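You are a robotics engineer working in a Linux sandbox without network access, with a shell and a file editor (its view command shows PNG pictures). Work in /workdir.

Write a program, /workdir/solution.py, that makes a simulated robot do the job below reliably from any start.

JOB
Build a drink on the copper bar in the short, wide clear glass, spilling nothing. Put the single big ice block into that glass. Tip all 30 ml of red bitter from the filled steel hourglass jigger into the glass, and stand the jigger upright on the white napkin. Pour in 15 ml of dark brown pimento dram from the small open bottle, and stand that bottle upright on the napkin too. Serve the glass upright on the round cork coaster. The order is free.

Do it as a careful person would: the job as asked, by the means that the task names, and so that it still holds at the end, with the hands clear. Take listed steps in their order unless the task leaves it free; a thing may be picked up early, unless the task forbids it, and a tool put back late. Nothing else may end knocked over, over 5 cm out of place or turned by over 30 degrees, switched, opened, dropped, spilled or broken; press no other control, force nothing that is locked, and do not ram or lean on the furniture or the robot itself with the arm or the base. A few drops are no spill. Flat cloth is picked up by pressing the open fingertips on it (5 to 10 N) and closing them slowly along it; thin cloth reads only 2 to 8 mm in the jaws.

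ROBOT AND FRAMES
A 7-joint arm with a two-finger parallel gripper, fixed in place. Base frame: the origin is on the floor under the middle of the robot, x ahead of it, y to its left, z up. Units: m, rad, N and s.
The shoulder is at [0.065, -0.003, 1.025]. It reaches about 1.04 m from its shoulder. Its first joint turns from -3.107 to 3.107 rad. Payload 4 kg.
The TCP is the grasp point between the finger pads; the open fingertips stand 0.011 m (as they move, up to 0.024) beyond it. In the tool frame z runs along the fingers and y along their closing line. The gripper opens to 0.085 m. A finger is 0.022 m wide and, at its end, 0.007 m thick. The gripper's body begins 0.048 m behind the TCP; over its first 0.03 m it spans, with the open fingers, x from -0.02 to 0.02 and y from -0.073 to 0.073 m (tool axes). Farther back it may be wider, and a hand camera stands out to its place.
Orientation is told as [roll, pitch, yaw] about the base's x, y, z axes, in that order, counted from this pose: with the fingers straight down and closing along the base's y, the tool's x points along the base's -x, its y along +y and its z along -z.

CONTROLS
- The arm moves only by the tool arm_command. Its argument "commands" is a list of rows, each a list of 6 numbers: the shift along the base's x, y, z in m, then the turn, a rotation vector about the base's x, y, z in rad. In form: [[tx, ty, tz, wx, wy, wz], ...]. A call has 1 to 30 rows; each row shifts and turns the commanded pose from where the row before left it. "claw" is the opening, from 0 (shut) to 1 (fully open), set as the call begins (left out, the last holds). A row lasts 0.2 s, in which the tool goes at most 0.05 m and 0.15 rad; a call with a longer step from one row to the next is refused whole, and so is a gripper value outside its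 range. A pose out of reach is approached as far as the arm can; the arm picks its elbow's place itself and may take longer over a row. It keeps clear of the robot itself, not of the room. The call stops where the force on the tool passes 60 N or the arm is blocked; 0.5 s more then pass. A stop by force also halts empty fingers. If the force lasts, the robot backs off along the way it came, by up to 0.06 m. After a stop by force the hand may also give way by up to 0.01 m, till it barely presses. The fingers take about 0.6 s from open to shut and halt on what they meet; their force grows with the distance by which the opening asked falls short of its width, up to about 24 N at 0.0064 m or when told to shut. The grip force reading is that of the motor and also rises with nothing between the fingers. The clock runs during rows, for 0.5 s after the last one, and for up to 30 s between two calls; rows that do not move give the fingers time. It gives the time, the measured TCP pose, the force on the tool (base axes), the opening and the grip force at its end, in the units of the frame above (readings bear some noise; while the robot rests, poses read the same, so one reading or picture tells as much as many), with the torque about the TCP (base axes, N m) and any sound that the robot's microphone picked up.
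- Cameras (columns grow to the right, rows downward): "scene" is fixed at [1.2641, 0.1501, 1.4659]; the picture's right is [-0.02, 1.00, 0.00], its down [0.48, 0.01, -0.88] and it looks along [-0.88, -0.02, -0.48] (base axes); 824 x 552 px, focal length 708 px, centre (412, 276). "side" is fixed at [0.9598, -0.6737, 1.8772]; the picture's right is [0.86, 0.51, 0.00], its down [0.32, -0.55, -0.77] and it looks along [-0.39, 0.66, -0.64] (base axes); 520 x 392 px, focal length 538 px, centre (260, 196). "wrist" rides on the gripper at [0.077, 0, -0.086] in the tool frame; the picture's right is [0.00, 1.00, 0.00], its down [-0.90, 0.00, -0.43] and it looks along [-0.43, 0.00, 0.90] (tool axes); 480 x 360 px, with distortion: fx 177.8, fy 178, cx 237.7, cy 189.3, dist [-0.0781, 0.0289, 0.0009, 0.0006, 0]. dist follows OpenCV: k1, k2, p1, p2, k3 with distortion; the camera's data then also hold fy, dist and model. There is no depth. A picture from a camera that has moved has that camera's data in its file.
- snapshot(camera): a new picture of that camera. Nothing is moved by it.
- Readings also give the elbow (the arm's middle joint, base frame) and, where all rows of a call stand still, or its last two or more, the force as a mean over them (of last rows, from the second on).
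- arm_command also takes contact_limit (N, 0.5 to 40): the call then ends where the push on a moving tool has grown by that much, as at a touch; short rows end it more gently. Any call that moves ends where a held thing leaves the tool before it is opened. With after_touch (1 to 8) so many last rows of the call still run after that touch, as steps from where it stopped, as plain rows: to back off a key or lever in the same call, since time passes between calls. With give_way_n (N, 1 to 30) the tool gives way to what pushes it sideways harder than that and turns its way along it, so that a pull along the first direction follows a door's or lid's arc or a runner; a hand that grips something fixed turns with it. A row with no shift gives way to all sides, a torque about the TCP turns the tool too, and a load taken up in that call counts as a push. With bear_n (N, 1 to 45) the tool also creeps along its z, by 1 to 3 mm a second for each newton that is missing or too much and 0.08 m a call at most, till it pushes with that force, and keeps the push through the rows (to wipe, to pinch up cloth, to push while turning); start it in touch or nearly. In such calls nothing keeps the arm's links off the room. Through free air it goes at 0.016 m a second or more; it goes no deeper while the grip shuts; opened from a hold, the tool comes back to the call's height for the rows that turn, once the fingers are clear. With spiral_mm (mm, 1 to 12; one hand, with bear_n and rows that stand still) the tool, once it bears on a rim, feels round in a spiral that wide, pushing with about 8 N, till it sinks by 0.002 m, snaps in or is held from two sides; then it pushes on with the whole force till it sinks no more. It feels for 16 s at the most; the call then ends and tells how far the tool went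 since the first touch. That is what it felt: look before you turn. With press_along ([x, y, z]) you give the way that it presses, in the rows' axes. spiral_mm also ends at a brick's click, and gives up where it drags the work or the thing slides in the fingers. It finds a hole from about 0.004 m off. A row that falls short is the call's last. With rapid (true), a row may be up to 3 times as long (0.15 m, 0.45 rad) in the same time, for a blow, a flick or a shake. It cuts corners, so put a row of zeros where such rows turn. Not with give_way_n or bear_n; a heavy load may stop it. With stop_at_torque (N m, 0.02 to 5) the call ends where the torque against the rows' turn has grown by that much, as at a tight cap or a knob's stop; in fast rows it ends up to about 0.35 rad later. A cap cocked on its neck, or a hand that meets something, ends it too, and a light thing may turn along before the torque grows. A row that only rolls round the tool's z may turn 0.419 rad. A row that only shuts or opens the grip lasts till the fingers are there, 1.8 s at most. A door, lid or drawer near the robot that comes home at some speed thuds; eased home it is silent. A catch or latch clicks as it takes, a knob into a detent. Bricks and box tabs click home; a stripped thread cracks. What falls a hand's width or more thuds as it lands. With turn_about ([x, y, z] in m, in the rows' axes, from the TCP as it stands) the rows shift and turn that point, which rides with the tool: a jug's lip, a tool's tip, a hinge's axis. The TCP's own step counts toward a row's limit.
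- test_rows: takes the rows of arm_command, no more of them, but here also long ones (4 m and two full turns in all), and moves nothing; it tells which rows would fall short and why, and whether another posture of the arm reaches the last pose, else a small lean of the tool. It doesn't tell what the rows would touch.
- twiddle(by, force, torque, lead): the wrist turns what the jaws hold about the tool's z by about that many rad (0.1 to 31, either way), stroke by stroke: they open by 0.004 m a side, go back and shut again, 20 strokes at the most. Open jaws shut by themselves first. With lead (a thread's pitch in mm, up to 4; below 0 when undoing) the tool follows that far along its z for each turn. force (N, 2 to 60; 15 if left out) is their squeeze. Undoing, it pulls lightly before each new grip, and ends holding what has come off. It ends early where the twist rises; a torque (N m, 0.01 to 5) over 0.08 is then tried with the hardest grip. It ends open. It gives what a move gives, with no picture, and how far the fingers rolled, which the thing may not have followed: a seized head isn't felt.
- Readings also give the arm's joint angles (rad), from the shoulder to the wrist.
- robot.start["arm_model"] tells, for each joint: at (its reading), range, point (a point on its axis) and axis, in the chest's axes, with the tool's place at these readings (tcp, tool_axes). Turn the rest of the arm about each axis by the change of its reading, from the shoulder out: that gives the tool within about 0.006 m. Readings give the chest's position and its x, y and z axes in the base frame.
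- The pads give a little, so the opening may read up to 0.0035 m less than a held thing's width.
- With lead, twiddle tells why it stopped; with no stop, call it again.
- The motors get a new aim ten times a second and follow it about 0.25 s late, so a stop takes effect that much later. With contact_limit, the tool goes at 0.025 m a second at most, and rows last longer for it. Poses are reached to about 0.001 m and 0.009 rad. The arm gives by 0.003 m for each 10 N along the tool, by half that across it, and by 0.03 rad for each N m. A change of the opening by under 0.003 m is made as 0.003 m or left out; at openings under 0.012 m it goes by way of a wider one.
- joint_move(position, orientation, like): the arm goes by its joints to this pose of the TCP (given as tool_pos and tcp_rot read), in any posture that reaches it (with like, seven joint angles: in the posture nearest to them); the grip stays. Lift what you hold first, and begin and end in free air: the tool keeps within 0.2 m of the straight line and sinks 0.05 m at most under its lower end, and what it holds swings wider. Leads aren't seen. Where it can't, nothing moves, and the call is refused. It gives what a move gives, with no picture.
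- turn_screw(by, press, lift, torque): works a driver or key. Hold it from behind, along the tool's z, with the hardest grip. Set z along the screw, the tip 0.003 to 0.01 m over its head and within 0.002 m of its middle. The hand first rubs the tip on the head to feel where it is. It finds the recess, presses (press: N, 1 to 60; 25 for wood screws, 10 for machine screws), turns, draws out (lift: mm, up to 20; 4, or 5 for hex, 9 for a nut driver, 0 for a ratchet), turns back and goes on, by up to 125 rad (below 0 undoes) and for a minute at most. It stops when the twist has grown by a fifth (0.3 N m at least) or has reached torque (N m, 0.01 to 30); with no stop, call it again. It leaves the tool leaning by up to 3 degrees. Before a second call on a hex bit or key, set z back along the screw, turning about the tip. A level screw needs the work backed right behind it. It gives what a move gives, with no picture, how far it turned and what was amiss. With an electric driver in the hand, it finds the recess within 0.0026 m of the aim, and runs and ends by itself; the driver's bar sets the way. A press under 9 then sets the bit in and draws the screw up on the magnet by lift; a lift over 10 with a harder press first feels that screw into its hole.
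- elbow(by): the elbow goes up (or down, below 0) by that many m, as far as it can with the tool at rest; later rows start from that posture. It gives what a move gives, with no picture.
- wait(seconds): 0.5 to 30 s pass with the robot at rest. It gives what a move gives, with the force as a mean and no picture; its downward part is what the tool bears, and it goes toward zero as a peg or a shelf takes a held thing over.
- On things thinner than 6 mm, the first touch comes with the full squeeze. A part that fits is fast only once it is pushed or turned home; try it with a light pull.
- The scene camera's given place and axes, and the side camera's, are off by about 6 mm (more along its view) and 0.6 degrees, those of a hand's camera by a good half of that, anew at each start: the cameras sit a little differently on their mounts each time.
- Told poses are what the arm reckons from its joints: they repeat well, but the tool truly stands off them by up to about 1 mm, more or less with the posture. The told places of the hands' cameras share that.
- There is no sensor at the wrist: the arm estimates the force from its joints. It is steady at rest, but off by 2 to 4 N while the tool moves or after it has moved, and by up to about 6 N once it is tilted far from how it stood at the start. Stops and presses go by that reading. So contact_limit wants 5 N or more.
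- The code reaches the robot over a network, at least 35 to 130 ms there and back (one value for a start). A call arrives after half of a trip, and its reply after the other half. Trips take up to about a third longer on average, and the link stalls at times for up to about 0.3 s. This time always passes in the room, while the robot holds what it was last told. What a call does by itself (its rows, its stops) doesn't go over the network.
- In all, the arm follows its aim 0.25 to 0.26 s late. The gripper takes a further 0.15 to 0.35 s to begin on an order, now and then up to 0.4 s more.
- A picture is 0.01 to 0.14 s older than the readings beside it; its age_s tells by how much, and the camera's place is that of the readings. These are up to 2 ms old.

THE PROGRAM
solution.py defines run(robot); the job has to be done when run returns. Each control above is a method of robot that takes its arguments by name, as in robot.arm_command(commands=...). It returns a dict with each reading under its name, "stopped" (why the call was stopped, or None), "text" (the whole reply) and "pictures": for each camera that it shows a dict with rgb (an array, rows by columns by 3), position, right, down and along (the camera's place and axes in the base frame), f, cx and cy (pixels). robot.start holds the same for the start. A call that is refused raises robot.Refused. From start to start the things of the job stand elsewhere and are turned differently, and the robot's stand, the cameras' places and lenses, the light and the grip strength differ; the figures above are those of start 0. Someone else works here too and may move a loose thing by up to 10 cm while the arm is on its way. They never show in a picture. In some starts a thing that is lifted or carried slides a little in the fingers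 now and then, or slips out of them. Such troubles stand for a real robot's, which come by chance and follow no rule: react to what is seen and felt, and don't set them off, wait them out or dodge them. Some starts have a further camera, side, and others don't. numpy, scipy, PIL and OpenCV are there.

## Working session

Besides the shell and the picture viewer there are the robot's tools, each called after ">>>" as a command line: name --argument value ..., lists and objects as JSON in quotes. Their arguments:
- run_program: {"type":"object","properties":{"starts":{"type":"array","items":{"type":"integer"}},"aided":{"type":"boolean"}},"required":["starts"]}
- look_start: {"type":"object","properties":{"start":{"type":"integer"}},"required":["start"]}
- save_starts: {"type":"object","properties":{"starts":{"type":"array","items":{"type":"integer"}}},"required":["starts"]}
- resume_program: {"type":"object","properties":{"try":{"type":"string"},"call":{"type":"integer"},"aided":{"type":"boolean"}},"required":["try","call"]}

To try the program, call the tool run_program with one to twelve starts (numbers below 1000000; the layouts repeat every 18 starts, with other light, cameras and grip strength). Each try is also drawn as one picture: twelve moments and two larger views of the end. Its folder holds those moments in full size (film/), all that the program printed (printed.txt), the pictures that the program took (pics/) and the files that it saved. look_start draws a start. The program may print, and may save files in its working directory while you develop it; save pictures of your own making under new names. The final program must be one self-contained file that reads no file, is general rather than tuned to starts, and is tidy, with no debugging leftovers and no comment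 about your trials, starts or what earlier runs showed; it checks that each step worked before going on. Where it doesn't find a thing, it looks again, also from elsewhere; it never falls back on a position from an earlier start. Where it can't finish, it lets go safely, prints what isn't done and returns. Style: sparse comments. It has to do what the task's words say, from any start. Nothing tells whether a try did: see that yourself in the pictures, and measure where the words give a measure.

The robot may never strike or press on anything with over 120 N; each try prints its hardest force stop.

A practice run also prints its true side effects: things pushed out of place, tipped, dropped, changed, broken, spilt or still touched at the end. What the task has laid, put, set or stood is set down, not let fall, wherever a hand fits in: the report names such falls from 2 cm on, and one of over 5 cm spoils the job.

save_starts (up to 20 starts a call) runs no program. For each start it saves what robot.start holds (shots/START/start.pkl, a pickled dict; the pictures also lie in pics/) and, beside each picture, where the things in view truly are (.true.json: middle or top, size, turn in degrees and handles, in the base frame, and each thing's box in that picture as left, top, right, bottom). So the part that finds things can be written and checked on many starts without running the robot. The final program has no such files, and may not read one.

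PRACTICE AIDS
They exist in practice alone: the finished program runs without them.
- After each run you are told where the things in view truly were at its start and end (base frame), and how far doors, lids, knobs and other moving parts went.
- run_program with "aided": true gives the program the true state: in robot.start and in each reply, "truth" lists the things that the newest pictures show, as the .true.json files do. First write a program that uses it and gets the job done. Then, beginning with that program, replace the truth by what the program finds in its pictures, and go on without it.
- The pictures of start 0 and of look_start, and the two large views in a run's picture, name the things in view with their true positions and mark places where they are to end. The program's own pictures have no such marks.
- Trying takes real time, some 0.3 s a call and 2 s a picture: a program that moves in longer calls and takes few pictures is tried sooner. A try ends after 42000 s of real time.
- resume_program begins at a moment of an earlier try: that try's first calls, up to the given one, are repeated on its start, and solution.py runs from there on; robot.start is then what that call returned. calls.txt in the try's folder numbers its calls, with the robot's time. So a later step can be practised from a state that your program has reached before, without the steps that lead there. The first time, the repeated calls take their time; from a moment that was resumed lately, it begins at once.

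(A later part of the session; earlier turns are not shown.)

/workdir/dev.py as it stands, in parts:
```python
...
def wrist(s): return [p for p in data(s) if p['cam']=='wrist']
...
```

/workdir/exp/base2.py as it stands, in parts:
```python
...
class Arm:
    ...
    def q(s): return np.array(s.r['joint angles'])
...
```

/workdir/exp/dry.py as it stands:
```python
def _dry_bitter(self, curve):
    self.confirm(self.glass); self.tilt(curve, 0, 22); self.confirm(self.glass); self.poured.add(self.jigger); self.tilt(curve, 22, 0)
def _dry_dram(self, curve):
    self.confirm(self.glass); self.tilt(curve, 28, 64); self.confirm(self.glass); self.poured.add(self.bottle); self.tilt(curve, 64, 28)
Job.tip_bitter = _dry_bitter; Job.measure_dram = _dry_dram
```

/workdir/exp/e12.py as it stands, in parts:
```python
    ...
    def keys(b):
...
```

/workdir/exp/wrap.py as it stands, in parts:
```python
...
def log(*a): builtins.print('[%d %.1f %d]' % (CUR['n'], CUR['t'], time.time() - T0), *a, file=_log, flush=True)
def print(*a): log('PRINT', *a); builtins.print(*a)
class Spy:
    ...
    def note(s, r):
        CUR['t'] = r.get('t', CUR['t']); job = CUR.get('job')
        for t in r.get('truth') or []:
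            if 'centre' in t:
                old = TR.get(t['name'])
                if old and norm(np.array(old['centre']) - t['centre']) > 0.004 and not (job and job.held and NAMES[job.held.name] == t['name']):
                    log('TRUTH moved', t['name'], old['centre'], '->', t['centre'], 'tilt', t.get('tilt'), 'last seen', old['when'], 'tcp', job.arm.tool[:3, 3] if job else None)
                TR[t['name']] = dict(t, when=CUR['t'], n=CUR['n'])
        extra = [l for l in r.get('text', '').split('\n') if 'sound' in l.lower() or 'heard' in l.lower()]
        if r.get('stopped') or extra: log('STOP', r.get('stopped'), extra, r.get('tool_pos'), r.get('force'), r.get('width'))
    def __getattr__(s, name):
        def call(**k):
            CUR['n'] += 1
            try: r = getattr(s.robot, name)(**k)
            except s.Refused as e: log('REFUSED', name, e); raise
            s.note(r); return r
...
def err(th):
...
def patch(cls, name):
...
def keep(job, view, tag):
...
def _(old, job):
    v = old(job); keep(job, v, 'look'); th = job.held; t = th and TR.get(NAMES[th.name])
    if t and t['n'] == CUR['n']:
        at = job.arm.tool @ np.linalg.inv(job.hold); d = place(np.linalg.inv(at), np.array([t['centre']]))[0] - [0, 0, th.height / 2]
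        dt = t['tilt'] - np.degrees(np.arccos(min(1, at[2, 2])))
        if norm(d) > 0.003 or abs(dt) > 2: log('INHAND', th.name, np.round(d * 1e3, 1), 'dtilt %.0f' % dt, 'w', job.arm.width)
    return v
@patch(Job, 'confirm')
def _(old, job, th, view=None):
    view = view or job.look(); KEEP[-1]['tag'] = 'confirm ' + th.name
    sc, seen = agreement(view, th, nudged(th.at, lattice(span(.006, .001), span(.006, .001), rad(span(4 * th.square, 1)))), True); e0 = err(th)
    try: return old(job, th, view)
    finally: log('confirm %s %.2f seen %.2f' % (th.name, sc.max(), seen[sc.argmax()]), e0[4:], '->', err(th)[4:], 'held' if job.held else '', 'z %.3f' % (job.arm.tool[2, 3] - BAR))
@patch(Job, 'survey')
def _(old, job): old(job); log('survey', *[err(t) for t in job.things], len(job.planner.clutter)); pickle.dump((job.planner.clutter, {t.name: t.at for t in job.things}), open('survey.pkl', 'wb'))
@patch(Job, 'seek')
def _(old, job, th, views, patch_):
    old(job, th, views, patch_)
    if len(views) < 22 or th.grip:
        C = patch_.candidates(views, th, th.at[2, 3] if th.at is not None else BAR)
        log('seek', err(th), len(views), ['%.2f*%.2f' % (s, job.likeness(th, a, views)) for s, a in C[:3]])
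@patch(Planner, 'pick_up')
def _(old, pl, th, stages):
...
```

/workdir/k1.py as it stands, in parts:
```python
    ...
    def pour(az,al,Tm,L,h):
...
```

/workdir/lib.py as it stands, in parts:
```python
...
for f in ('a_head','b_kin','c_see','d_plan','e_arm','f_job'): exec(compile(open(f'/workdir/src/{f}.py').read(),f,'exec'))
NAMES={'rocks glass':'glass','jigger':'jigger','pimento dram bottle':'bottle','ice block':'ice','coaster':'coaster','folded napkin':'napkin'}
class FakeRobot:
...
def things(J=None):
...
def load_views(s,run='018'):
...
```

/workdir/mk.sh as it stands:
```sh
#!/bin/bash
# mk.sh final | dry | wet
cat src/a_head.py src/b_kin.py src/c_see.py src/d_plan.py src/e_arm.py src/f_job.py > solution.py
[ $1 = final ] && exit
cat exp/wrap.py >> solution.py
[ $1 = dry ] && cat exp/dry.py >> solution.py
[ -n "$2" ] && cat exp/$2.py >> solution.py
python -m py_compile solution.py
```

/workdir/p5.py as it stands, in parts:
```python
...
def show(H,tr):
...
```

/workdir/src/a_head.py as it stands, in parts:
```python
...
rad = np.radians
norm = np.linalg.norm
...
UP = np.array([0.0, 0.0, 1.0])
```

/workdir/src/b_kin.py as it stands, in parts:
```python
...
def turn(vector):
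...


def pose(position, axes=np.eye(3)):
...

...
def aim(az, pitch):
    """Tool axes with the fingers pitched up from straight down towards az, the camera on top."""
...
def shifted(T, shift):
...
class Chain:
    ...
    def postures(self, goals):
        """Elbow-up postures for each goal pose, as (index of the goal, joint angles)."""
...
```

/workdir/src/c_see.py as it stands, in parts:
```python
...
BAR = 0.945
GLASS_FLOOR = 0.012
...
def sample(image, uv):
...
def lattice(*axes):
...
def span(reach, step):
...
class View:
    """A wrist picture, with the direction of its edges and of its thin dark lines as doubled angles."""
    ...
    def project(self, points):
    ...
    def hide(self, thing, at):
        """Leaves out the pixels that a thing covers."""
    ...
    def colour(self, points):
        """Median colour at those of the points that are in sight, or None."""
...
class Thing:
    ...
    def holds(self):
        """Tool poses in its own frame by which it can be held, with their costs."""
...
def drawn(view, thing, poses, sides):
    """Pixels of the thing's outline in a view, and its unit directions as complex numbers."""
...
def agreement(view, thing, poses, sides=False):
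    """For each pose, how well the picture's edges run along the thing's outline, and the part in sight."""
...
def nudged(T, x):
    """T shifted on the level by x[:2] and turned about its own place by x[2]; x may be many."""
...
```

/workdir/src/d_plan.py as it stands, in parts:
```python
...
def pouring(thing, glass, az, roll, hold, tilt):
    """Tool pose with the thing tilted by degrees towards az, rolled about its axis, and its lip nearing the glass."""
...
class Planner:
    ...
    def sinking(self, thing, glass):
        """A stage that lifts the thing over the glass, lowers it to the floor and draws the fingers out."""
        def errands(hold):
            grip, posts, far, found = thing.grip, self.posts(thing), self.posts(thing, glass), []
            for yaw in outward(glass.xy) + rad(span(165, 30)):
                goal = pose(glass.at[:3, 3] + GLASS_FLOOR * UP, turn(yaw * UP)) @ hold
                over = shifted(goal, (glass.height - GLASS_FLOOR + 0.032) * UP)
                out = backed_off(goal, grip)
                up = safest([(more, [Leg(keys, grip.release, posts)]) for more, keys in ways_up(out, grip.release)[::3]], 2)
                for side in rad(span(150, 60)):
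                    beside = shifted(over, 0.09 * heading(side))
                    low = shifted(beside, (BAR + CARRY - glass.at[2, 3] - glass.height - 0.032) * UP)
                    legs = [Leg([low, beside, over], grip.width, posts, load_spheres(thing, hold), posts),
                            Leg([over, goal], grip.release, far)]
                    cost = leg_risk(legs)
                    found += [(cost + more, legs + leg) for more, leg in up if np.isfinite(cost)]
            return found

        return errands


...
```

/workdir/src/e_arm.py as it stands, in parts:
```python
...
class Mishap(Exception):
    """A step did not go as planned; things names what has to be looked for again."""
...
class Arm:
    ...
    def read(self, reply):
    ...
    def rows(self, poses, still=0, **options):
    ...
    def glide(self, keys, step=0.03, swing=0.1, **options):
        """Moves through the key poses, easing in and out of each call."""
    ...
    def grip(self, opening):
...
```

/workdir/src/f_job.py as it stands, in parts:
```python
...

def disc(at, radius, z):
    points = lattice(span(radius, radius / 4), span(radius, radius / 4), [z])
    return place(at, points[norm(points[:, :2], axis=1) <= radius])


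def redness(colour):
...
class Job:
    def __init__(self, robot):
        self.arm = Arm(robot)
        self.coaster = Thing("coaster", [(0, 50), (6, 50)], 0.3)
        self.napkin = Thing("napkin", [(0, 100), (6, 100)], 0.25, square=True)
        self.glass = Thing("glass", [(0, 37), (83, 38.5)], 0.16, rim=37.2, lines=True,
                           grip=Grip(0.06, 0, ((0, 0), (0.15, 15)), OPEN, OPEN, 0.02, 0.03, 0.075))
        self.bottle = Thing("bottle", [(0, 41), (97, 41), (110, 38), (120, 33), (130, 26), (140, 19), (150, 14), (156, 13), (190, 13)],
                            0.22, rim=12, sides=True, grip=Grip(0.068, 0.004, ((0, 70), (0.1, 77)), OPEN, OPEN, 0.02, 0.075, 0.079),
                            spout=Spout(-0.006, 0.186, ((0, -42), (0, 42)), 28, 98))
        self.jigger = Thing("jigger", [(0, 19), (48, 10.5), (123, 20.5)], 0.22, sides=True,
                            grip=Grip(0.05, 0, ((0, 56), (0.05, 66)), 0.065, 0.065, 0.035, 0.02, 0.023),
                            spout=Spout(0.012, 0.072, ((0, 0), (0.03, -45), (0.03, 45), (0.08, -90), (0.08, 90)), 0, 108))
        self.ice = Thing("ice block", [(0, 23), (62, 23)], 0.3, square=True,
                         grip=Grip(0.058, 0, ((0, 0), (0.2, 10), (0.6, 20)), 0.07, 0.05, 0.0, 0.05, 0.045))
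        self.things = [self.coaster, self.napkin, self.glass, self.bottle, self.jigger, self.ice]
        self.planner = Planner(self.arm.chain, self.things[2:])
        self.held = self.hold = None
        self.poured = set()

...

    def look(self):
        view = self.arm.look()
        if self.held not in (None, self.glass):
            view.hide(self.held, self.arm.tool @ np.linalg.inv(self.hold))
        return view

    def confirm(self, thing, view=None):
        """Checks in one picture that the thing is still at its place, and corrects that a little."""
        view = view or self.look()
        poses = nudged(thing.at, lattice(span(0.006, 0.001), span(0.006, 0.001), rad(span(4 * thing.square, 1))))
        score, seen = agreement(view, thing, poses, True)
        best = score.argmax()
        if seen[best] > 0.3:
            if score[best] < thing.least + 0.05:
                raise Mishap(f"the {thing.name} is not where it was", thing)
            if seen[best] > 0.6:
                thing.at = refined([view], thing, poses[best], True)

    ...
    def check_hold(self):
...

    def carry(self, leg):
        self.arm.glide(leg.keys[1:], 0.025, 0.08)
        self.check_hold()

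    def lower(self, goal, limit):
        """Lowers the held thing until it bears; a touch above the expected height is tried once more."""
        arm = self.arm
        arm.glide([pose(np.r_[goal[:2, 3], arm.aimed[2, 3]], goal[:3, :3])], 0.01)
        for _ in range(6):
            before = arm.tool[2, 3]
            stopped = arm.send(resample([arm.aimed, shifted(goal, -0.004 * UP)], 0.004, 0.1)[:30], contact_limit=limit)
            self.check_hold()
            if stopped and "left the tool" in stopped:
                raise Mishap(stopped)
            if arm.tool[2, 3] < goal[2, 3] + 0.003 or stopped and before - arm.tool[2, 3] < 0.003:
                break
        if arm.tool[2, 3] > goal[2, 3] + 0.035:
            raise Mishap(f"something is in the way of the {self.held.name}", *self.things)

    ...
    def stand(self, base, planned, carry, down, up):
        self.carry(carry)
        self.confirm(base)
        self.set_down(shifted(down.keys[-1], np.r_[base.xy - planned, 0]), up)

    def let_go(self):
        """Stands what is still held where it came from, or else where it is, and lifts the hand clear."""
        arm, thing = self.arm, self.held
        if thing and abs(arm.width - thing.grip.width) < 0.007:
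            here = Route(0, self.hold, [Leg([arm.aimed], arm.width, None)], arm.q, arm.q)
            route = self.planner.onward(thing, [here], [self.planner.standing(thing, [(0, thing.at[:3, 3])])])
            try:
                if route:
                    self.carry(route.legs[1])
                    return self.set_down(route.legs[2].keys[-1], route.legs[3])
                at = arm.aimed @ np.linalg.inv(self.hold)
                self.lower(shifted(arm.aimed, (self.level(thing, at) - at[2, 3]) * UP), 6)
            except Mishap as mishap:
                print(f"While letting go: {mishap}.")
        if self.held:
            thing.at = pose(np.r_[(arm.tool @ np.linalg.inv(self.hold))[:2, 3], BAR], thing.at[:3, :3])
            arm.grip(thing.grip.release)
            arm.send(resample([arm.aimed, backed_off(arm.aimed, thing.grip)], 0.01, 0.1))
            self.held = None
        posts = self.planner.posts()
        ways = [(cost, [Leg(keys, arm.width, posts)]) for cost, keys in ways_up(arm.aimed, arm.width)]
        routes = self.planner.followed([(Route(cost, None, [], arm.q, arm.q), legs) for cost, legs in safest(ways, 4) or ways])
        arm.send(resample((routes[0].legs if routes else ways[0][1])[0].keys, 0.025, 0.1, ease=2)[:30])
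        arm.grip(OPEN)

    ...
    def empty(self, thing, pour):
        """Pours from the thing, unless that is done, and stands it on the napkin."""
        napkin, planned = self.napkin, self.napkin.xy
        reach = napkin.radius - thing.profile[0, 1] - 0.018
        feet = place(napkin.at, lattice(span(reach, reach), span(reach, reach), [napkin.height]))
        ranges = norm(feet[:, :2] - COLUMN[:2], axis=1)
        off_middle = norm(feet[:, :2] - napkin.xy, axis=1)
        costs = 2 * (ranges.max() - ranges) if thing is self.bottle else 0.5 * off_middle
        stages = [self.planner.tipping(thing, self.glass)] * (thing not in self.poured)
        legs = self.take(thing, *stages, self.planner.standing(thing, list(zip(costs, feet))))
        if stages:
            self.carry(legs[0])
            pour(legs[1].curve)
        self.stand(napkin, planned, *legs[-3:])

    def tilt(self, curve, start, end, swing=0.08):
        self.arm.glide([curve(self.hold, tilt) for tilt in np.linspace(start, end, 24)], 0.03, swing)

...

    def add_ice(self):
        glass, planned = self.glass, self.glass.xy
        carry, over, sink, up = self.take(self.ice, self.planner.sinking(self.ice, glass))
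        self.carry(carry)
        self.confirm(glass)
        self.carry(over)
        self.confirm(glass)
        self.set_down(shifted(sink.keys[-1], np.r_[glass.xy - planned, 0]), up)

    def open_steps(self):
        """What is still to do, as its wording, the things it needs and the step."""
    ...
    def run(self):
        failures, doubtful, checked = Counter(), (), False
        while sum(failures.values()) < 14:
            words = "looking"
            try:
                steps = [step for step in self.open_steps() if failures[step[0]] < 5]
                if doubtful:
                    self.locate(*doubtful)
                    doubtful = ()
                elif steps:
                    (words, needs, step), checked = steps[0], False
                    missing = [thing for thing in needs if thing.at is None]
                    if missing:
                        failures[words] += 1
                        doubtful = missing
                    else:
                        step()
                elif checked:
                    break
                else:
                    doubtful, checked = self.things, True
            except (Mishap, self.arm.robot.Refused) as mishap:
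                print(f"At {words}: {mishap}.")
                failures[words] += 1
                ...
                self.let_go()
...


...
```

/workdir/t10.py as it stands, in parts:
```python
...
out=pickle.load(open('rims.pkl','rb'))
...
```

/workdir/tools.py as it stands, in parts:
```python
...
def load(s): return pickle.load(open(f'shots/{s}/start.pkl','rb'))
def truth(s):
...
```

View /workdir/v/a.png

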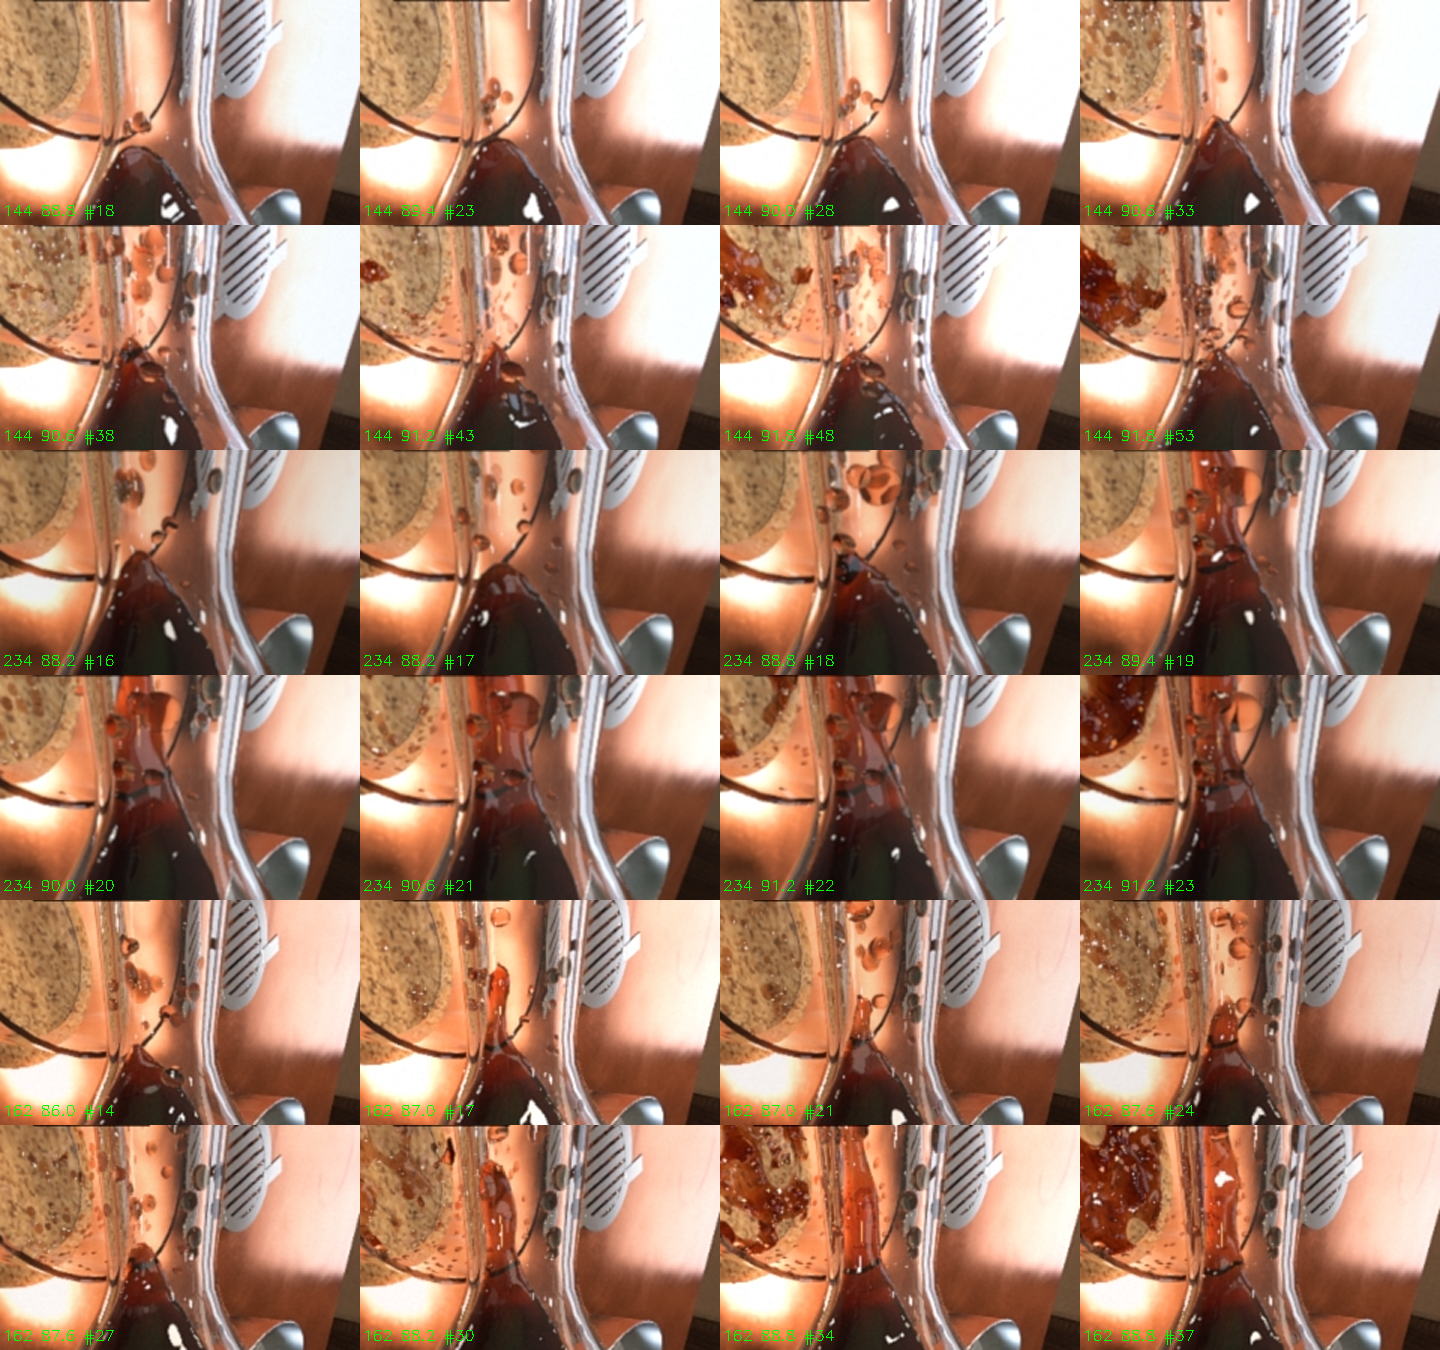

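```bash
cd /workdir && cat > g3.py <<'E'
from lib import *
B=things()['pimento dram bottle']
def floorcol(v,g,hold):
    P=lattice(span(.03,.001),span(.03,.001),[0.965]); P=P[norm(P[:,:2],axis=1)<.03]+[g[0],g[1],0]
    v.hide(B,v.tool@np.linalg.inv(hold)); uv=v.project(P); seen=sample(v.free,uv)>.99
    c=sample(v.rgb.astype(np.float32),uv)[seen]; ok=c.min(1)<225
    return np.log(c[ok]+4),seen.mean()
D={}
for s in range(72,271,18):
    lens,V,tr=load_views(s,'017'); tags=[v.tag for v in V]; k=s//18
    hold=pose([-0.004,0,0.068+0.026*(s==126)],aim(0,rad(70 if k%12<6 else 77)))
    D[s]=[(v.tag,)+floorcol(v,V[tags.index(64)].truth['rocks glass']['centre'],hold) for v in V[tags.index(64):tags.index('settled')+1]]
pickle.dump(D,open('floor.pkl','wb'))
for s,L in D.items():
    if s==270: continue
    o=[]
    for tag,c,seen in L:
        ref=np.median(L[0][1] if tag in(64,'back','settled') else L[1][1],0); d=c-ref; hue=d[:,1]-d[:,0]
        o.append('%s:%d/%d/%d'%(tag,100*(d[:,1]<np.log(.45)/2.2).mean(),100*(hue<-.13).mean(),100*(hue<-.3).mean()))
    print(s,'seen %.2f %.2f %.2f'%(L[0][2],L[1][2],L[-3][2]),np.exp(np.median(L[1][1],0)).round(),' '.join(o)); print()
E
python g3.py
```

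```text
72 seen 0.99 0.48 0.24 [198. 144.  94.] 64:7/0/0 84:1/0/0 85.0:1/0/0 85.0:1/0/0 86.0:2/0/0 86.0:1/0/0 87.0:1/0/0 87.6:4/0/0 87.6:1/0/0 87.6:1/0/0 88.2:3/0/0 88.2:2/0/0 88.2:1/0/0 88.2:1/0/0 88.8:1/0/0 88.8:0/0/0 89.4:2/0/0 89.4:3/3/0 89.4:7/4/0 89.4:12/4/0 89.4:8/7/0 89.4:9/8/0 89.4:17/16/0 90.0:19/16/0 90.0:15/9/0 90.0:12/14/5 90.6:16/18/4 90.6:15/16/6 90.6:15/17/6 91.2:10/6/2 91.2:74/76/68 91.2:88/89/82 91.2:78/80/71 91.2:98/97/93 back:80/83/71 settled:72/75/64

90 seen 1.00 0.47 0.26 [177. 135.  89.] 64:7/0/0 84:1/0/0 85.0:1/0/0 86.0:1/0/0 87.0:0/0/0 87.6:1/0/0 87.6:1/0/0 88.2:0/0/0 88.8:1/0/0 88.8:1/0/0 89.4:2/0/0 89.4:7/11/0 89.4:16/16/2 89.4:15/15/0 89.4:6/9/0 89.4:3/4/0 90.0:6/10/1 90.0:16/16/2 90.0:9/11/2 90.0:2/7/0 90.6:15/23/6 90.6:30/39/20 90.6:66/79/62 90.6:81/85/72 90.6:79/87/68 90.6:80/83/76 90.6:75/77/71 90.6:97/99/94 90.6:97/93/90 back:75/74/68 settled:83/52/0

108 seen 1.00 0.68 0.66 [177. 139. 101.] 64:7/2/0 84:9/1/0 85.0:16/2/0 back:5/1/0 settled:6/1/0

126 seen 1.00 0.67 0.38 [187. 144. 101.] 64:4/0/0 84:4/0/0 85.0:2/0/0 86.0:2/0/0 87.0:2/0/0 87.6:2/0/0 88.2:2/0/0 88.8:1/0/0 89.4:1/0/0 89.4:1/0/0 89.4:1/0/0 89.4:1/0/0 90.0:1/0/0 90.0:1/0/0 90.0:1/0/0 90.6:1/0/0 90.6:1/0/0 90.6:1/0/0 91.2:1/0/0 91.2:0/0/0 91.8:1/0/0 92.4:9/14/0 92.4:5/8/0 92.4:38/41/20 back:6/12/2 settled:14/15/2

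144 seen 1.00 0.69 0.42 [184. 142. 101.] 64:5/1/0 84:7/3/0 85.0:7/3/0 86.0:7/3/0 86.0:7/3/0 87.0:8/3/0 87.0:7/3/0 87.6:6/3/0 88.2:6/2/0 88.8:7/2/0 88.8:6/2/0 88.8:6/2/0 88.8:6/2/0 89.4:6/2/0 89.4:6/2/0 89.4:7/2/0 89.4:6/1/0 90.0:6/2/0 90.0:6/2/0 90.0:6/2/0 90.6:6/1/0 90.6:6/1/0 90.6:7/9/0 90.6:8/12/0 90.6:9/15/0 90.6:14/35/0 90.6:8/14/0 90.6:12/12/0 90.6:7/11/0 90.6:9/11/0 90.6:6/12/0 91.2:11/15/1 91.2:7/13/0 91.2:6/8/0 91.2:16/21/10 91.8:13/16/3 91.8:28/39/15 91.8:20/28/11 91.8:41/59/33 91.8:35/53/29 91.8:59/64/46 91.8:46/61/33 91.8:52/63/45 91.8:57/64/48 91.8:65/68/54 back:55/66/38 settled:48/59/40

162 seen 1.00 0.67 0.51 [175. 129.  85.] 64:6/1/0 84:7/0/0 85.0:6/0/0 86.0:7/0/0 86.0:7/0/0 86.0:7/0/0 86.0:6/0/0 87.0:6/0/0 87.0:6/3/0 87.0:9/12/0 87.0:8/12/0 87.0:9/12/0 87.0:11/13/0 87.6:13/23/0 87.6:10/21/0 87.6:18/17/2 87.6:11/18/1 87.6:12/25/2 87.6:9/7/0 88.2:15/19/1 88.2:22/28/4 88.2:25/42/12 88.2:23/23/12 88.8:17/31/11 88.8:45/48/33 88.8:52/59/45 88.8:60/61/52 88.8:85/87/79 88.8:88/86/77 back:75/78/58 settled:65/71/51

180 seen 1.00 0.66 0.46 [176. 132.  88.] 64:6/1/0 84:7/0/0 85.0:6/0/0 86.0:9/0/0 86.0:8/0/0 86.0:7/0/0 86.0:9/0/0 86.0:6/0/0 87.0:7/0/0 87.0:5/0/0 87.6:7/0/0 87.6:6/0/0 88.2:6/0/0 88.2:6/0/0 88.2:7/0/0 88.2:5/0/0 88.8:6/0/0 88.8:8/0/0 88.8:5/0/0 89.4:11/0/0 89.4:14/15/0 89.4:13/14/0 89.4:6/7/0 90.0:10/8/2 90.0:36/25/6 90.0:43/47/28 90.0:21/18/10 90.0:18/16/3 90.6:59/61/53 90.6:49/57/38 90.6:38/41/29 90.6:77/79/67 90.6:92/92/82 90.6:93/93/85 back:70/76/61 settled:69/40/0

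198 seen 1.00 0.71 0.54 [197. 148.  99.] 64:7/2/0 84:2/0/0 85.0:4/0/0 85.0:3/0/0 85.0:9/0/0 85.0:8/0/0 85.0:2/0/0 85.0:4/0/0 85.0:1/0/0 86.0:7/0/0 86.0:6/0/0 86.0:14/0/0 86.0:12/0/0 86.0:7/0/0 86.0:3/0/0 86.6:2/0/0 86.6:8/0/0 86.6:5/0/0 86.6:7/0/0 86.6:8/0/0 86.6:7/0/0 86.6:4/0/0 87.2:6/0/0 87.2:15/0/0 87.2:9/0/0 87.2:6/0/0 87.2:5/0/0 87.8:5/0/0 87.8:9/0/0 87.8:6/0/0 87.8:2/0/0 87.8:7/0/0 87.8:2/0/0 87.8:11/0/0 87.8:5/0/0 87.8:9/0/0 87.8:3/0/0 87.8:4/0/0 87.8:9/0/0 87.8:7/0/0 87.8:6/0/0 87.8:3/0/0 88.4:4/0/0 88.4:6/0/0 88.4:5/0/0 88.4:6/0/0 89.0:3/0/0 back:6/2/0 settled:7/2/0

216 seen 1.00 0.50 0.27 [189. 148. 101.] 64:7/0/0 84:3/0/0 85.0:2/0/0 86.0:1/0/0 87.0:1/0/0 87.6:0/0/0 88.2:1/0/0 88.2:0/0/0 88.8:1/0/0 88.8:1/0/0 88.8:0/0/0 89.4:0/0/0 89.4:1/0/0 89.4:0/0/0 89.4:0/0/0 89.4:0/0/0 90.0:0/0/0 90.6:0/0/0 90.6:0/0/0 90.6:1/0/0 90.6:1/0/0 back:6/0/0 settled:7/0/0

234 seen 1.00 0.46 0.24 [171. 128.  87.] 64:6/1/0 84:7/0/0 85.0:6/0/0 86.0:6/0/0 86.0:5/0/0 87.0:4/0/0 87.6:5/0/0 88.2:5/0/0 88.2:4/0/0 88.8:3/0/0 89.4:2/0/0 90.0:5/10/0 90.6:3/12/0 91.2:17/22/11 91.2:93/94/84 back:75/76/60 settled:64/67/53

252 seen 1.00 0.47 0.35 [172. 134.  96.] 64:7/0/0 84:0/0/0 85.0:4/0/0 85.0:1/0/0 85.0:2/0/0 85.0:1/0/0 85.0:0/0/0 86.0:3/0/0 86.0:3/0/0 86.0:1/0/0 86.0:1/0/0 86.6:4/0/0 86.6:3/0/0 86.6:4/0/0 86.6:1/0/0 87.2:1/0/0 87.8:5/4/0 87.8:6/11/0 87.8:11/20/0 87.8:24/29/0 87.8:22/15/0 87.8:6/12/0 87.8:12/17/0 87.8:14/10/0 87.8:11/9/0 87.8:9/10/0 87.8:22/19/0 88.4:20/18/1 88.4:10/13/0 88.4:27/12/2 88.4:28/31/8 88.4:19/24/7 88.4:60/60/53 back:24/34/19 settled:21/27/14
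```

```bash
cd /workdir && cat > g4.py <<'E'
from lib import *
J=Job(FakeRobot()); J.glass.at=pose([.52,.02,.951]); lens=J.arm.lens
for th,tilts in ((J.jigger,(0,15,25,35,42)),(J.bottle,(28,45,64,70,76,84,90))):
  for _,hold in th.holds():
    for _,roll in th.spout.rolls:
        o=[]
        for t in tilts:
            T=pouring(th,J.glass,0.3,rad(roll),hold,t); v=View(lens,None,T,th.grip.width); v.hide(th,T@np.linalg.inv(hold))
            o.append('%d: %.2f/%.2f'%(t,sample(v.free,drawn(v,J.glass,J.glass.at[None],False)[0]).mean(),sample(v.free,v.project(disc(J.glass.at,.03,.014))).mean()))
        print(th.name,np.round(np.degrees(np.arccos(-hold[2,2]))),roll,*o)
q0=J.arm.q; print(q0)
for goal in HIGH_VIEWS[:1]+LOW_VIEWS[:1]:
    P=J.arm.chain.postures([goal])[1]; print(P.round(2))
E
python g4.py; python - <<'E'
import json,glob
fs=sorted(glob.glob('/workdir/runs/019_start0/pics/*wrist.json'))
print(json.load(open(fs[1])).keys())
E
```

```text
jigger 56.0 0 0: 0.00/0.00 15: 0.31/0.00 25: 0.38/0.00 35: 0.54/0.00 42: 0.60/0.22
jigger 56.0 -45 0: 0.52/0.00 15: 0.56/0.02 25: 0.54/0.07 35: 0.62/0.39 42: 0.67/0.67
jigger 56.0 45 0: 0.47/0.00 15: 0.52/0.00 25: 0.52/0.00 35: 0.62/0.33 42: 0.65/0.61
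jigger 56.0 -90 0: 0.51/0.31 15: 0.43/0.53 25: 0.40/0.63 35: 0.27/0.87 42: 0.25/0.98
jigger 56.0 90 0: 0.47/0.25 15: 0.42/0.45 25: 0.40/0.59 35: 0.25/0.87 42: 0.23/0.96
jigger 66.0 0 0: 0.00/0.00 15: 0.00/0.00 25: 0.00/0.00 35: 0.38/0.00 42: 0.50/0.00
jigger 66.0 -45 0: 0.54/0.57 15: 0.54/0.66 25: 0.54/0.67 35: 0.64/0.66 42: 0.67/0.69
jigger 66.0 45 0: 0.50/0.48 15: 0.50/0.55 25: 0.52/0.57 35: 0.63/0.53 42: 0.68/0.60
jigger 66.0 -90 0: 0.64/0.13 15: 0.65/0.37 25: 0.53/0.52 35: 0.56/0.84 42: 0.46/0.99
jigger 66.0 90 0: 0.65/0.08 15: 0.65/0.34 25: 0.49/0.49 35: 0.43/0.80 42: 0.41/0.98
bottle 70.0 -42 28: 1.00/0.98 45: 1.00/1.00 64: 0.29/1.00 70: 0.25/0.98 76: 0.21/0.78 84: 0.19/0.47 90: 0.17/0.27
bottle 70.0 42 28: 1.00/0.92 45: 0.81/1.00 64: 0.29/1.00 70: 0.23/0.98 76: 0.19/0.80 84: 0.17/0.47 90: 0.17/0.28
bottle 77.0 -42 28: 0.98/0.88 45: 0.95/1.00 64: 0.33/1.00 70: 0.27/1.00 76: 0.21/0.96 84: 0.19/0.71 90: 0.19/0.51
bottle 77.0 42 28: 0.87/0.81 45: 0.85/1.00 64: 0.31/1.00 70: 0.25/1.00 76: 0.21/0.98 84: 0.19/0.70 90: 0.17/0.51
[ 1.007  0.33   0.     0.834 -0.002  1.977  2.131]
[[ 1.07 -0.17 -0.04  1.16 -0.02  1.67  0.02]
 [ 1.83 -0.22  0.44  1.17  0.21  1.69 -0.18]
 [ 0.3  -0.2  -0.51  1.14 -0.24  1.69  0.22]
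 [ 1.67 -0.2   0.34  1.17  0.15  1.68 -0.13]
 [ 0.42 -0.19 -0.45  1.15 -0.2   1.69  0.18]
 [ 1.22 -0.17  0.06  1.16  0.02  1.67 -0.02]
 [ 0.77 -0.17 -0.23  1.15 -0.1   1.67  0.09]
 [ 1.62 -0.2   0.31  1.17  0.14  1.68 -0.11]
 [ 0.77 -0.17 -0.24  1.15 -0.1   1.67  0.09]
 [ 1.53 -0.19  0.26  1.16  0.11  1.67 -0.09]]
[[-0.39 -0.18 -0.    1.59 -0.    1.3   0.01]
 [ 0.31 -0.23  0.49  1.6   0.19  1.32 -0.19]
 [-1.09 -0.2  -0.51  1.57 -0.18  1.32  0.2 ]
 [ 0.15 -0.21  0.39  1.6   0.14  1.31 -0.14]
 [-0.94 -0.19 -0.4   1.58 -0.14  1.31  0.15]
 [-0.37 -0.18  0.02  1.59  0.    1.3   0.  ]
 [-0.86 -0.19 -0.35  1.58 -0.12  1.31  0.13]
 [ 0.09 -0.21  0.35  1.6   0.13  1.31 -0.12]
 [-0.8  -0.18 -0.3   1.58 -0.1   1.31  0.11]
 [ 0.06 -0.2   0.33  1.6   0.11  1.31 -0.11]]
dict_keys(['position', 'right', 'down', 'along', 'f', 'cx', 'cy', 'fy', 'dist', 'model', 'age_s'])
```

```bash
cd /workdir && python - <<'E'
import re
s=open('src/f_job.py').read()
def rep(a,b):
    global s
    assert s.count(a)==1,(s.count(a),a); s=s.replace(a,b)
rep('''def disc(at, radius, z):
    points = lattice(span(radius, radius / 4), span(radius, radius / 4), [z])
''','''def disc(at, radius, z):
    points = lattice(span(radius, 0.001), span(radius, 0.001), [z])
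''')
rep('((0, 70), (0.1, 77))','((0, 77), (0.25, 70))')
rep('''        self.held = self.hold = None
''','''        self.held = self.hold = self.cork = None
''')
rep('''        if seen[best] > 0.3:
            if score[best] < thing.least + 0.05:
''','''        if seen[best] > 0.18:
            if score[best] < (thing.least + 0.05) * min(1, seen[best] / 0.4):
''')
rep('''    def look(self):
        view = self.arm.look()
        if self.held not in (None, self.glass):
            view.hide(self.held, self.arm.tool @ np.linalg.inv(self.hold))
        return view

    def confirm(self, thing, view=None):
        """Checks in one picture that the thing is still at its place, and corrects that a little."""
        view = view or self.look()
''','''    def past_load(self, view):
        if self.held not in (None, self.glass):
            view.hide(self.held, view.tool @ np.linalg.inv(self.hold))
        return view

    def look(self):
        return self.past_load(self.arm.look())

    def in_sight(self, thing, tool):
        """The part of the thing's top edge that a picture from this pose would show."""
        view = self.past_load(View(self.arm.lens, None, tool, self.arm.width))
        return sample(view.free, drawn(view, thing, thing.at[None], False)[0]).mean()

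    def confirm(self, thing):
        """Checks in one picture that the thing is still at its place, and corrects that a little."""
        view = self.look()
''')
rep('''    def carry(self, leg):
        self.arm.glide(leg.keys[1:], 0.025, 0.08)
        self.check_hold()
''','''    def carry(self, keys, towards):
        """Carries the held thing, and checks what it goes towards as late as that is well in sight."""
        sights = [min(self.in_sight(towards, key), 0.4) for key in keys]
        last = len(keys) - np.argmax(sights[::-1])
        for part in filter(len, (keys[:last], keys[last:])):
            self.arm.glide(part, 0.025, 0.08)
            self.check_hold()
            self.confirm(towards)
''')
rep('''        self.carry(carry)
        self.confirm(base)
''','''        self.carry(carry.keys, base)
''')
rep('''                    self.carry(route.legs[1])
''','''                    arm.glide(route.legs[1].keys, 0.025, 0.08)
''')
rep('''            self.carry(legs[0])
            pour(legs[1].curve)
''','''            self.carry(legs[0].keys, self.glass)
            try:
                pour(legs[1].curve)
            finally:
                self.tilt(legs[1].curve, thing.spout.least)
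''')
a=s.index('    def tilt(self'); b=s.index('    def add_ice')
s=s[:a]+'''    def tilt(self, curve, end, swing=0.1):
        start = np.degrees(np.arccos(min(1, (self.arm.aimed @ np.linalg.inv(self.hold))[2, 2])))
        self.arm.glide([curve(self.hold, tilt) for tilt in np.linspace(start, end, 24)], 0.03, swing)
        self.check_hold()

    def bitter_left(self):
        inside = shifted(self.arm.tool @ np.linalg.inv(self.hold), 0)
        return redness(self.arm.look().colour(disc(inside, 0.004, 0.1) + 0.008 * inside[:3, 0]))

    def tip_bitter(self, curve):
        self.bitter_left()
        self.tilt(curve, 35, 0.07)
        self.confirm(self.glass)
        self.tilt(curve, self.jigger.spout.most, 0.07)
        self.arm.rows([], 6)
        self.tilt(curve, 0)
        self.bitter_left()
        self.poured.add(self.jigger)

    def floor_tones(self):
        """Log colours of the cork seen through the glass's floor, without the glare."""
        view = self.look()
        uv = view.project(disc(self.glass.at, 0.03, GLASS_FLOOR))
        colours = sample(view.rgb, uv)[sample(view.free, uv) > 0.99]
        return np.log(colours[colours.min(1) < 200] + 4.0)

    def covered(self):
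        """The part of the glass's floor that is under dram: redder than the cork, or, once closed, darker."""
        red, green, _ = (self.floor_tones() - self.cork).T
        return max(np.mean(green - red < -0.13), np.mean(green < -0.36) - 0.15)

    def trickle(self, curve, tilt):
        """Tilts on by small steps, smaller once it runs, until the floor looks nearly covered enough."""
        seen, rested = [0, self.covered()], 0
        while seen[-1] < 0.6 and np.mean(seen[-2:]) < 0.42:
            running = max(seen) > 0.06
            if running and rested < 4:
                self.arm.rows([], 1)
                rested += 1
            elif tilt < self.bottle.spout.most:
                tilt, rested = tilt + (0.4 if running else max(0.6, (87 - tilt) / 4)), 0
                self.arm.rows([curve(self.hold, tilt)])
            else:
                raise Mishap("the dram does not run")
            seen.append(self.covered())
        return tilt

    def measure_dram(self, curve):
        """Pours by the part of the glass's floor that is covered, seen whole with the bottle tilted back."""
        def inspect():
            self.tilt(curve, 68)
            return np.mean([self.arm.rows([], 1) or self.covered() for _ in range(3)])

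        self.tilt(curve, 45, 0.08)
        self.confirm(self.glass)
        if self.cork is None:
            self.tilt(curve, 68, 0.08)
            self.cork, covered = np.median(self.floor_tones(), 0), 0
        else:
            covered = inspect()
        if covered < 0.42:
            self.tilt(curve, 76, 0.05)
            tilt = self.trickle(curve, 76)
            covered = inspect()
            for _ in range(8):
                if covered > 0.45:
                    break
                self.tilt(curve, tilt - 4, 0.05)
                self.tilt(curve, tilt, 0.017)
                for _ in range(int((0.53 - covered) / 0.07)):
                    self.arm.rows([], 1)
                    if self.covered() > 0.6:
                        break
                before, covered = covered, inspect()
                tilt += 0.4 * (covered < before + 0.05)
        if covered < 0.42:
            raise Mishap("too little dram came")
        self.poured.add(self.bottle)

'''+s[b:]
rep('''        self.carry(carry)
        self.confirm(glass)
        self.carry(over)
        self.confirm(glass)
''','''        self.carry(carry.keys + over.keys, glass)
''')
rep('''        while sum(failures.values()) < 14:
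''','''        while max(failures.values(), default=0) < 6:
''')
rep('''                steps = [step for step in self.open_steps() if failures[step[0]] < 5]
''','''                steps = self.open_steps()
''')
rep('''        if arm.tool[2, 3] > goal[2, 3] + 0.035:
''','''        if arm.tool[2, 3] > goal[2, 3] + 0.03:
''')
open('src/f_job.py','w').write(s)

s=open('src/d_plan.py').read()
rep('''        """A stage that lifts the thing over the glass, lowers it to the floor and draws the fingers out."""''','''        """A stage that lifts the thing over the glass and sinks it as far as the fingers fit in."""''')
rep('''                goal = pose(glass.at[:3, 3] + GLASS_FLOOR * UP, turn(yaw * UP)) @ hold
                over = shifted(goal, (glass.height - GLASS_FLOOR + 0.032) * UP)
''','''                over = pose(glass.at[:3, 3] + (glass.height + 0.032) * UP, turn(yaw * UP)) @ hold
                goal = shifted(over, -(grip.height + 0.032 - 0.02) * UP)
''')
open('src/d_plan.py','w').write(s)

s=open('exp/wrap.py').read()
rep('''            if 'centre' in t:
''','''            if 'centre' in t and [u['name'] for u in r['truth'] if 'centre' in u].count(t['name']) == 1 and t['name'] not in ('ice cube', 'dropper cap') and 'dropper' not in t['name']:
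''')
rep('''if r.get('stopped') or extra: log('STOP', r.get('stopped'), extra,''','''if r.get('stopped') or extra: log('STOP', (r.get('stopped') or '').replace('the force on the tool changed by as much as was asked', 'touch')[:70].split(';')[0], extra,''')
rep('''log('REFUSED', name, e); raise''','''log('REFUSED', name, e, np.round(k.get('like', 0), 2), CUR['job'].arm.q.round(2)); raise''')
a=s.index("@patch(Job, 'confirm')"); b=s.index("@patch(Job, 'survey')")
s=s[:a]+'''@patch(Job, 'confirm')
def _(old, job, th):
    e0, at = err(th), th.at
    try: return old(job, th)
    finally:
        KEEP[-1]['tag'] = 'confirm ' + th.name
        sc, seen = agreement(CUR['view'], th, nudged(at, lattice(span(.006, .001), span(.006, .001), rad(span(4 * th.square, 1)))), True)
        log('confirm %s %.2f seen %.2f' % (th.name, sc.max(), seen[sc.argmax()]), e0[4:], '->', err(th)[4:], 'held' if job.held else '', 'z %.3f' % (job.arm.tool[2, 3] - BAR))
@patch(Job, 'covered')
def _(old, job):
    c = old(job); KEEP[-1]['tag'] = 'covered'; log('covered %.2f at %.1f' % (c, np.degrees(np.arccos((job.arm.aimed @ np.linalg.inv(job.hold))[2, 2])))); return c
@patch(Job, 'bitter_left')
def _(old, job):
    job.look(); KEEP[-1]['tag'] = 'bitter'; c = old(job); log('bitter', c); return c
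'''+s[b:]
rep("v = old(job); keep(job, v, 'look');","v = CUR['view'] = old(job); keep(job, v, 'look');")
open('exp/wrap.py','w').write(s)
open('exp/dry.py','w').write('''def _dry_bitter(self, curve):
    self.bitter_left(); self.tilt(curve, 35, 0.07); self.confirm(self.glass); self.poured.add(self.jigger)
def _dry_dram(self, curve):
    self.tilt(curve, 45, 0.08); self.confirm(self.glass); self.tilt(curve, 62, 0.08); self.cork = np.median(self.floor_tones(), 0); self.covered(); self.poured.add(self.bottle)
Job.tip_bitter = _dry_bitter; Job.measure_dram = _dry_dram
''')
E
./mk.sh dry; cat t10.py | head -40
```

```text
from lib import *
out=pickle.load(open('rims.pkl','rb'))
def why(l,off):
    path=np.concatenate([l.keys[:1],resample(l.keys,.015,.1)]); o=[]
    for nm,S,P in (('H',hand_spheres(round(l.opening,3)),l.posts),('L',l.load,l.load_posts)):
        if S is None: continue
        g=gaps(place(path,S[:,:3]),S[:,3],P); i,j=np.unravel_index(g.argmin(),g.shape); o.append((g.min(),'%s%d@%d%%(%d,%d)'%(nm,g.min()*1e3,100*i/len(path),*((P[j,:2]-off)*1e3))))
    return min(o)[1] if min(o)[0]<.016 else '-'
def describe(J,th,r,t0,off):
    if r is None: print('  ',th.name,'NONE',round(time.time()-t0,1)); return
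    g=r.legs[1].keys[-1]; az=lambda T:round(np.degrees(np.arctan2(T[1,0]+T[1,2],T[0,0]+T[0,2])))
    print('  ',th.name[:6],'%.2f'%r.cost,'p',round(np.degrees(np.arccos(min(1,-g[2,2])))),'az',az(g),*[why(l,off) for l in r.legs],
      'h',[round(float(max((k@np.linalg.inv(r.hold))[2,3] for k in l.keys)-BAR),3) for l in r.legs[2:] if l.load is not None and len(l.keys)>5 and not l.curve],[(round(np.degrees(l.curve.args[2])),round(np.degrees(l.curve.args[3]))) for l in r.legs if l.curve],'end',az(r.legs[-2].keys[-1]),round(time.time()-t0,1))
class Done(Exception): pass
for s in [int(a) for a in sys.argv[1:]] or out:
    a,b,tr=out[s]; J=Job(FakeRobot()); TH=things(J)
    for n,t in TH.items():
        t.at=pose(np.r_[tr[n]['centre'][:2],BAR],turn(rad(tr[n]['yaw'])*UP) if t.square else np.eye(3)); b=b[~t.explains(b)]
    J.planner.clutter=clutter_posts(b); off=np.array(tr['mixing tin']['centre'][:2])-[.378,.046]
    print(s,*['%s %d,%d'%(t.name[:3],*((t.xy-off)*1e3)) for t in J.things])
    def take(th,*stages):
        t0=time.time(); r=J.planner.pick_up(th,stages); describe(J,th,r,t0,off)
        if r: th.at=r.legs[-2].keys[-1]@np.linalg.inv(r.hold)
        raise Done
    J.take=take
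    for w,needs,step in J.open_steps():
        try: step()
        except Done: pass
```

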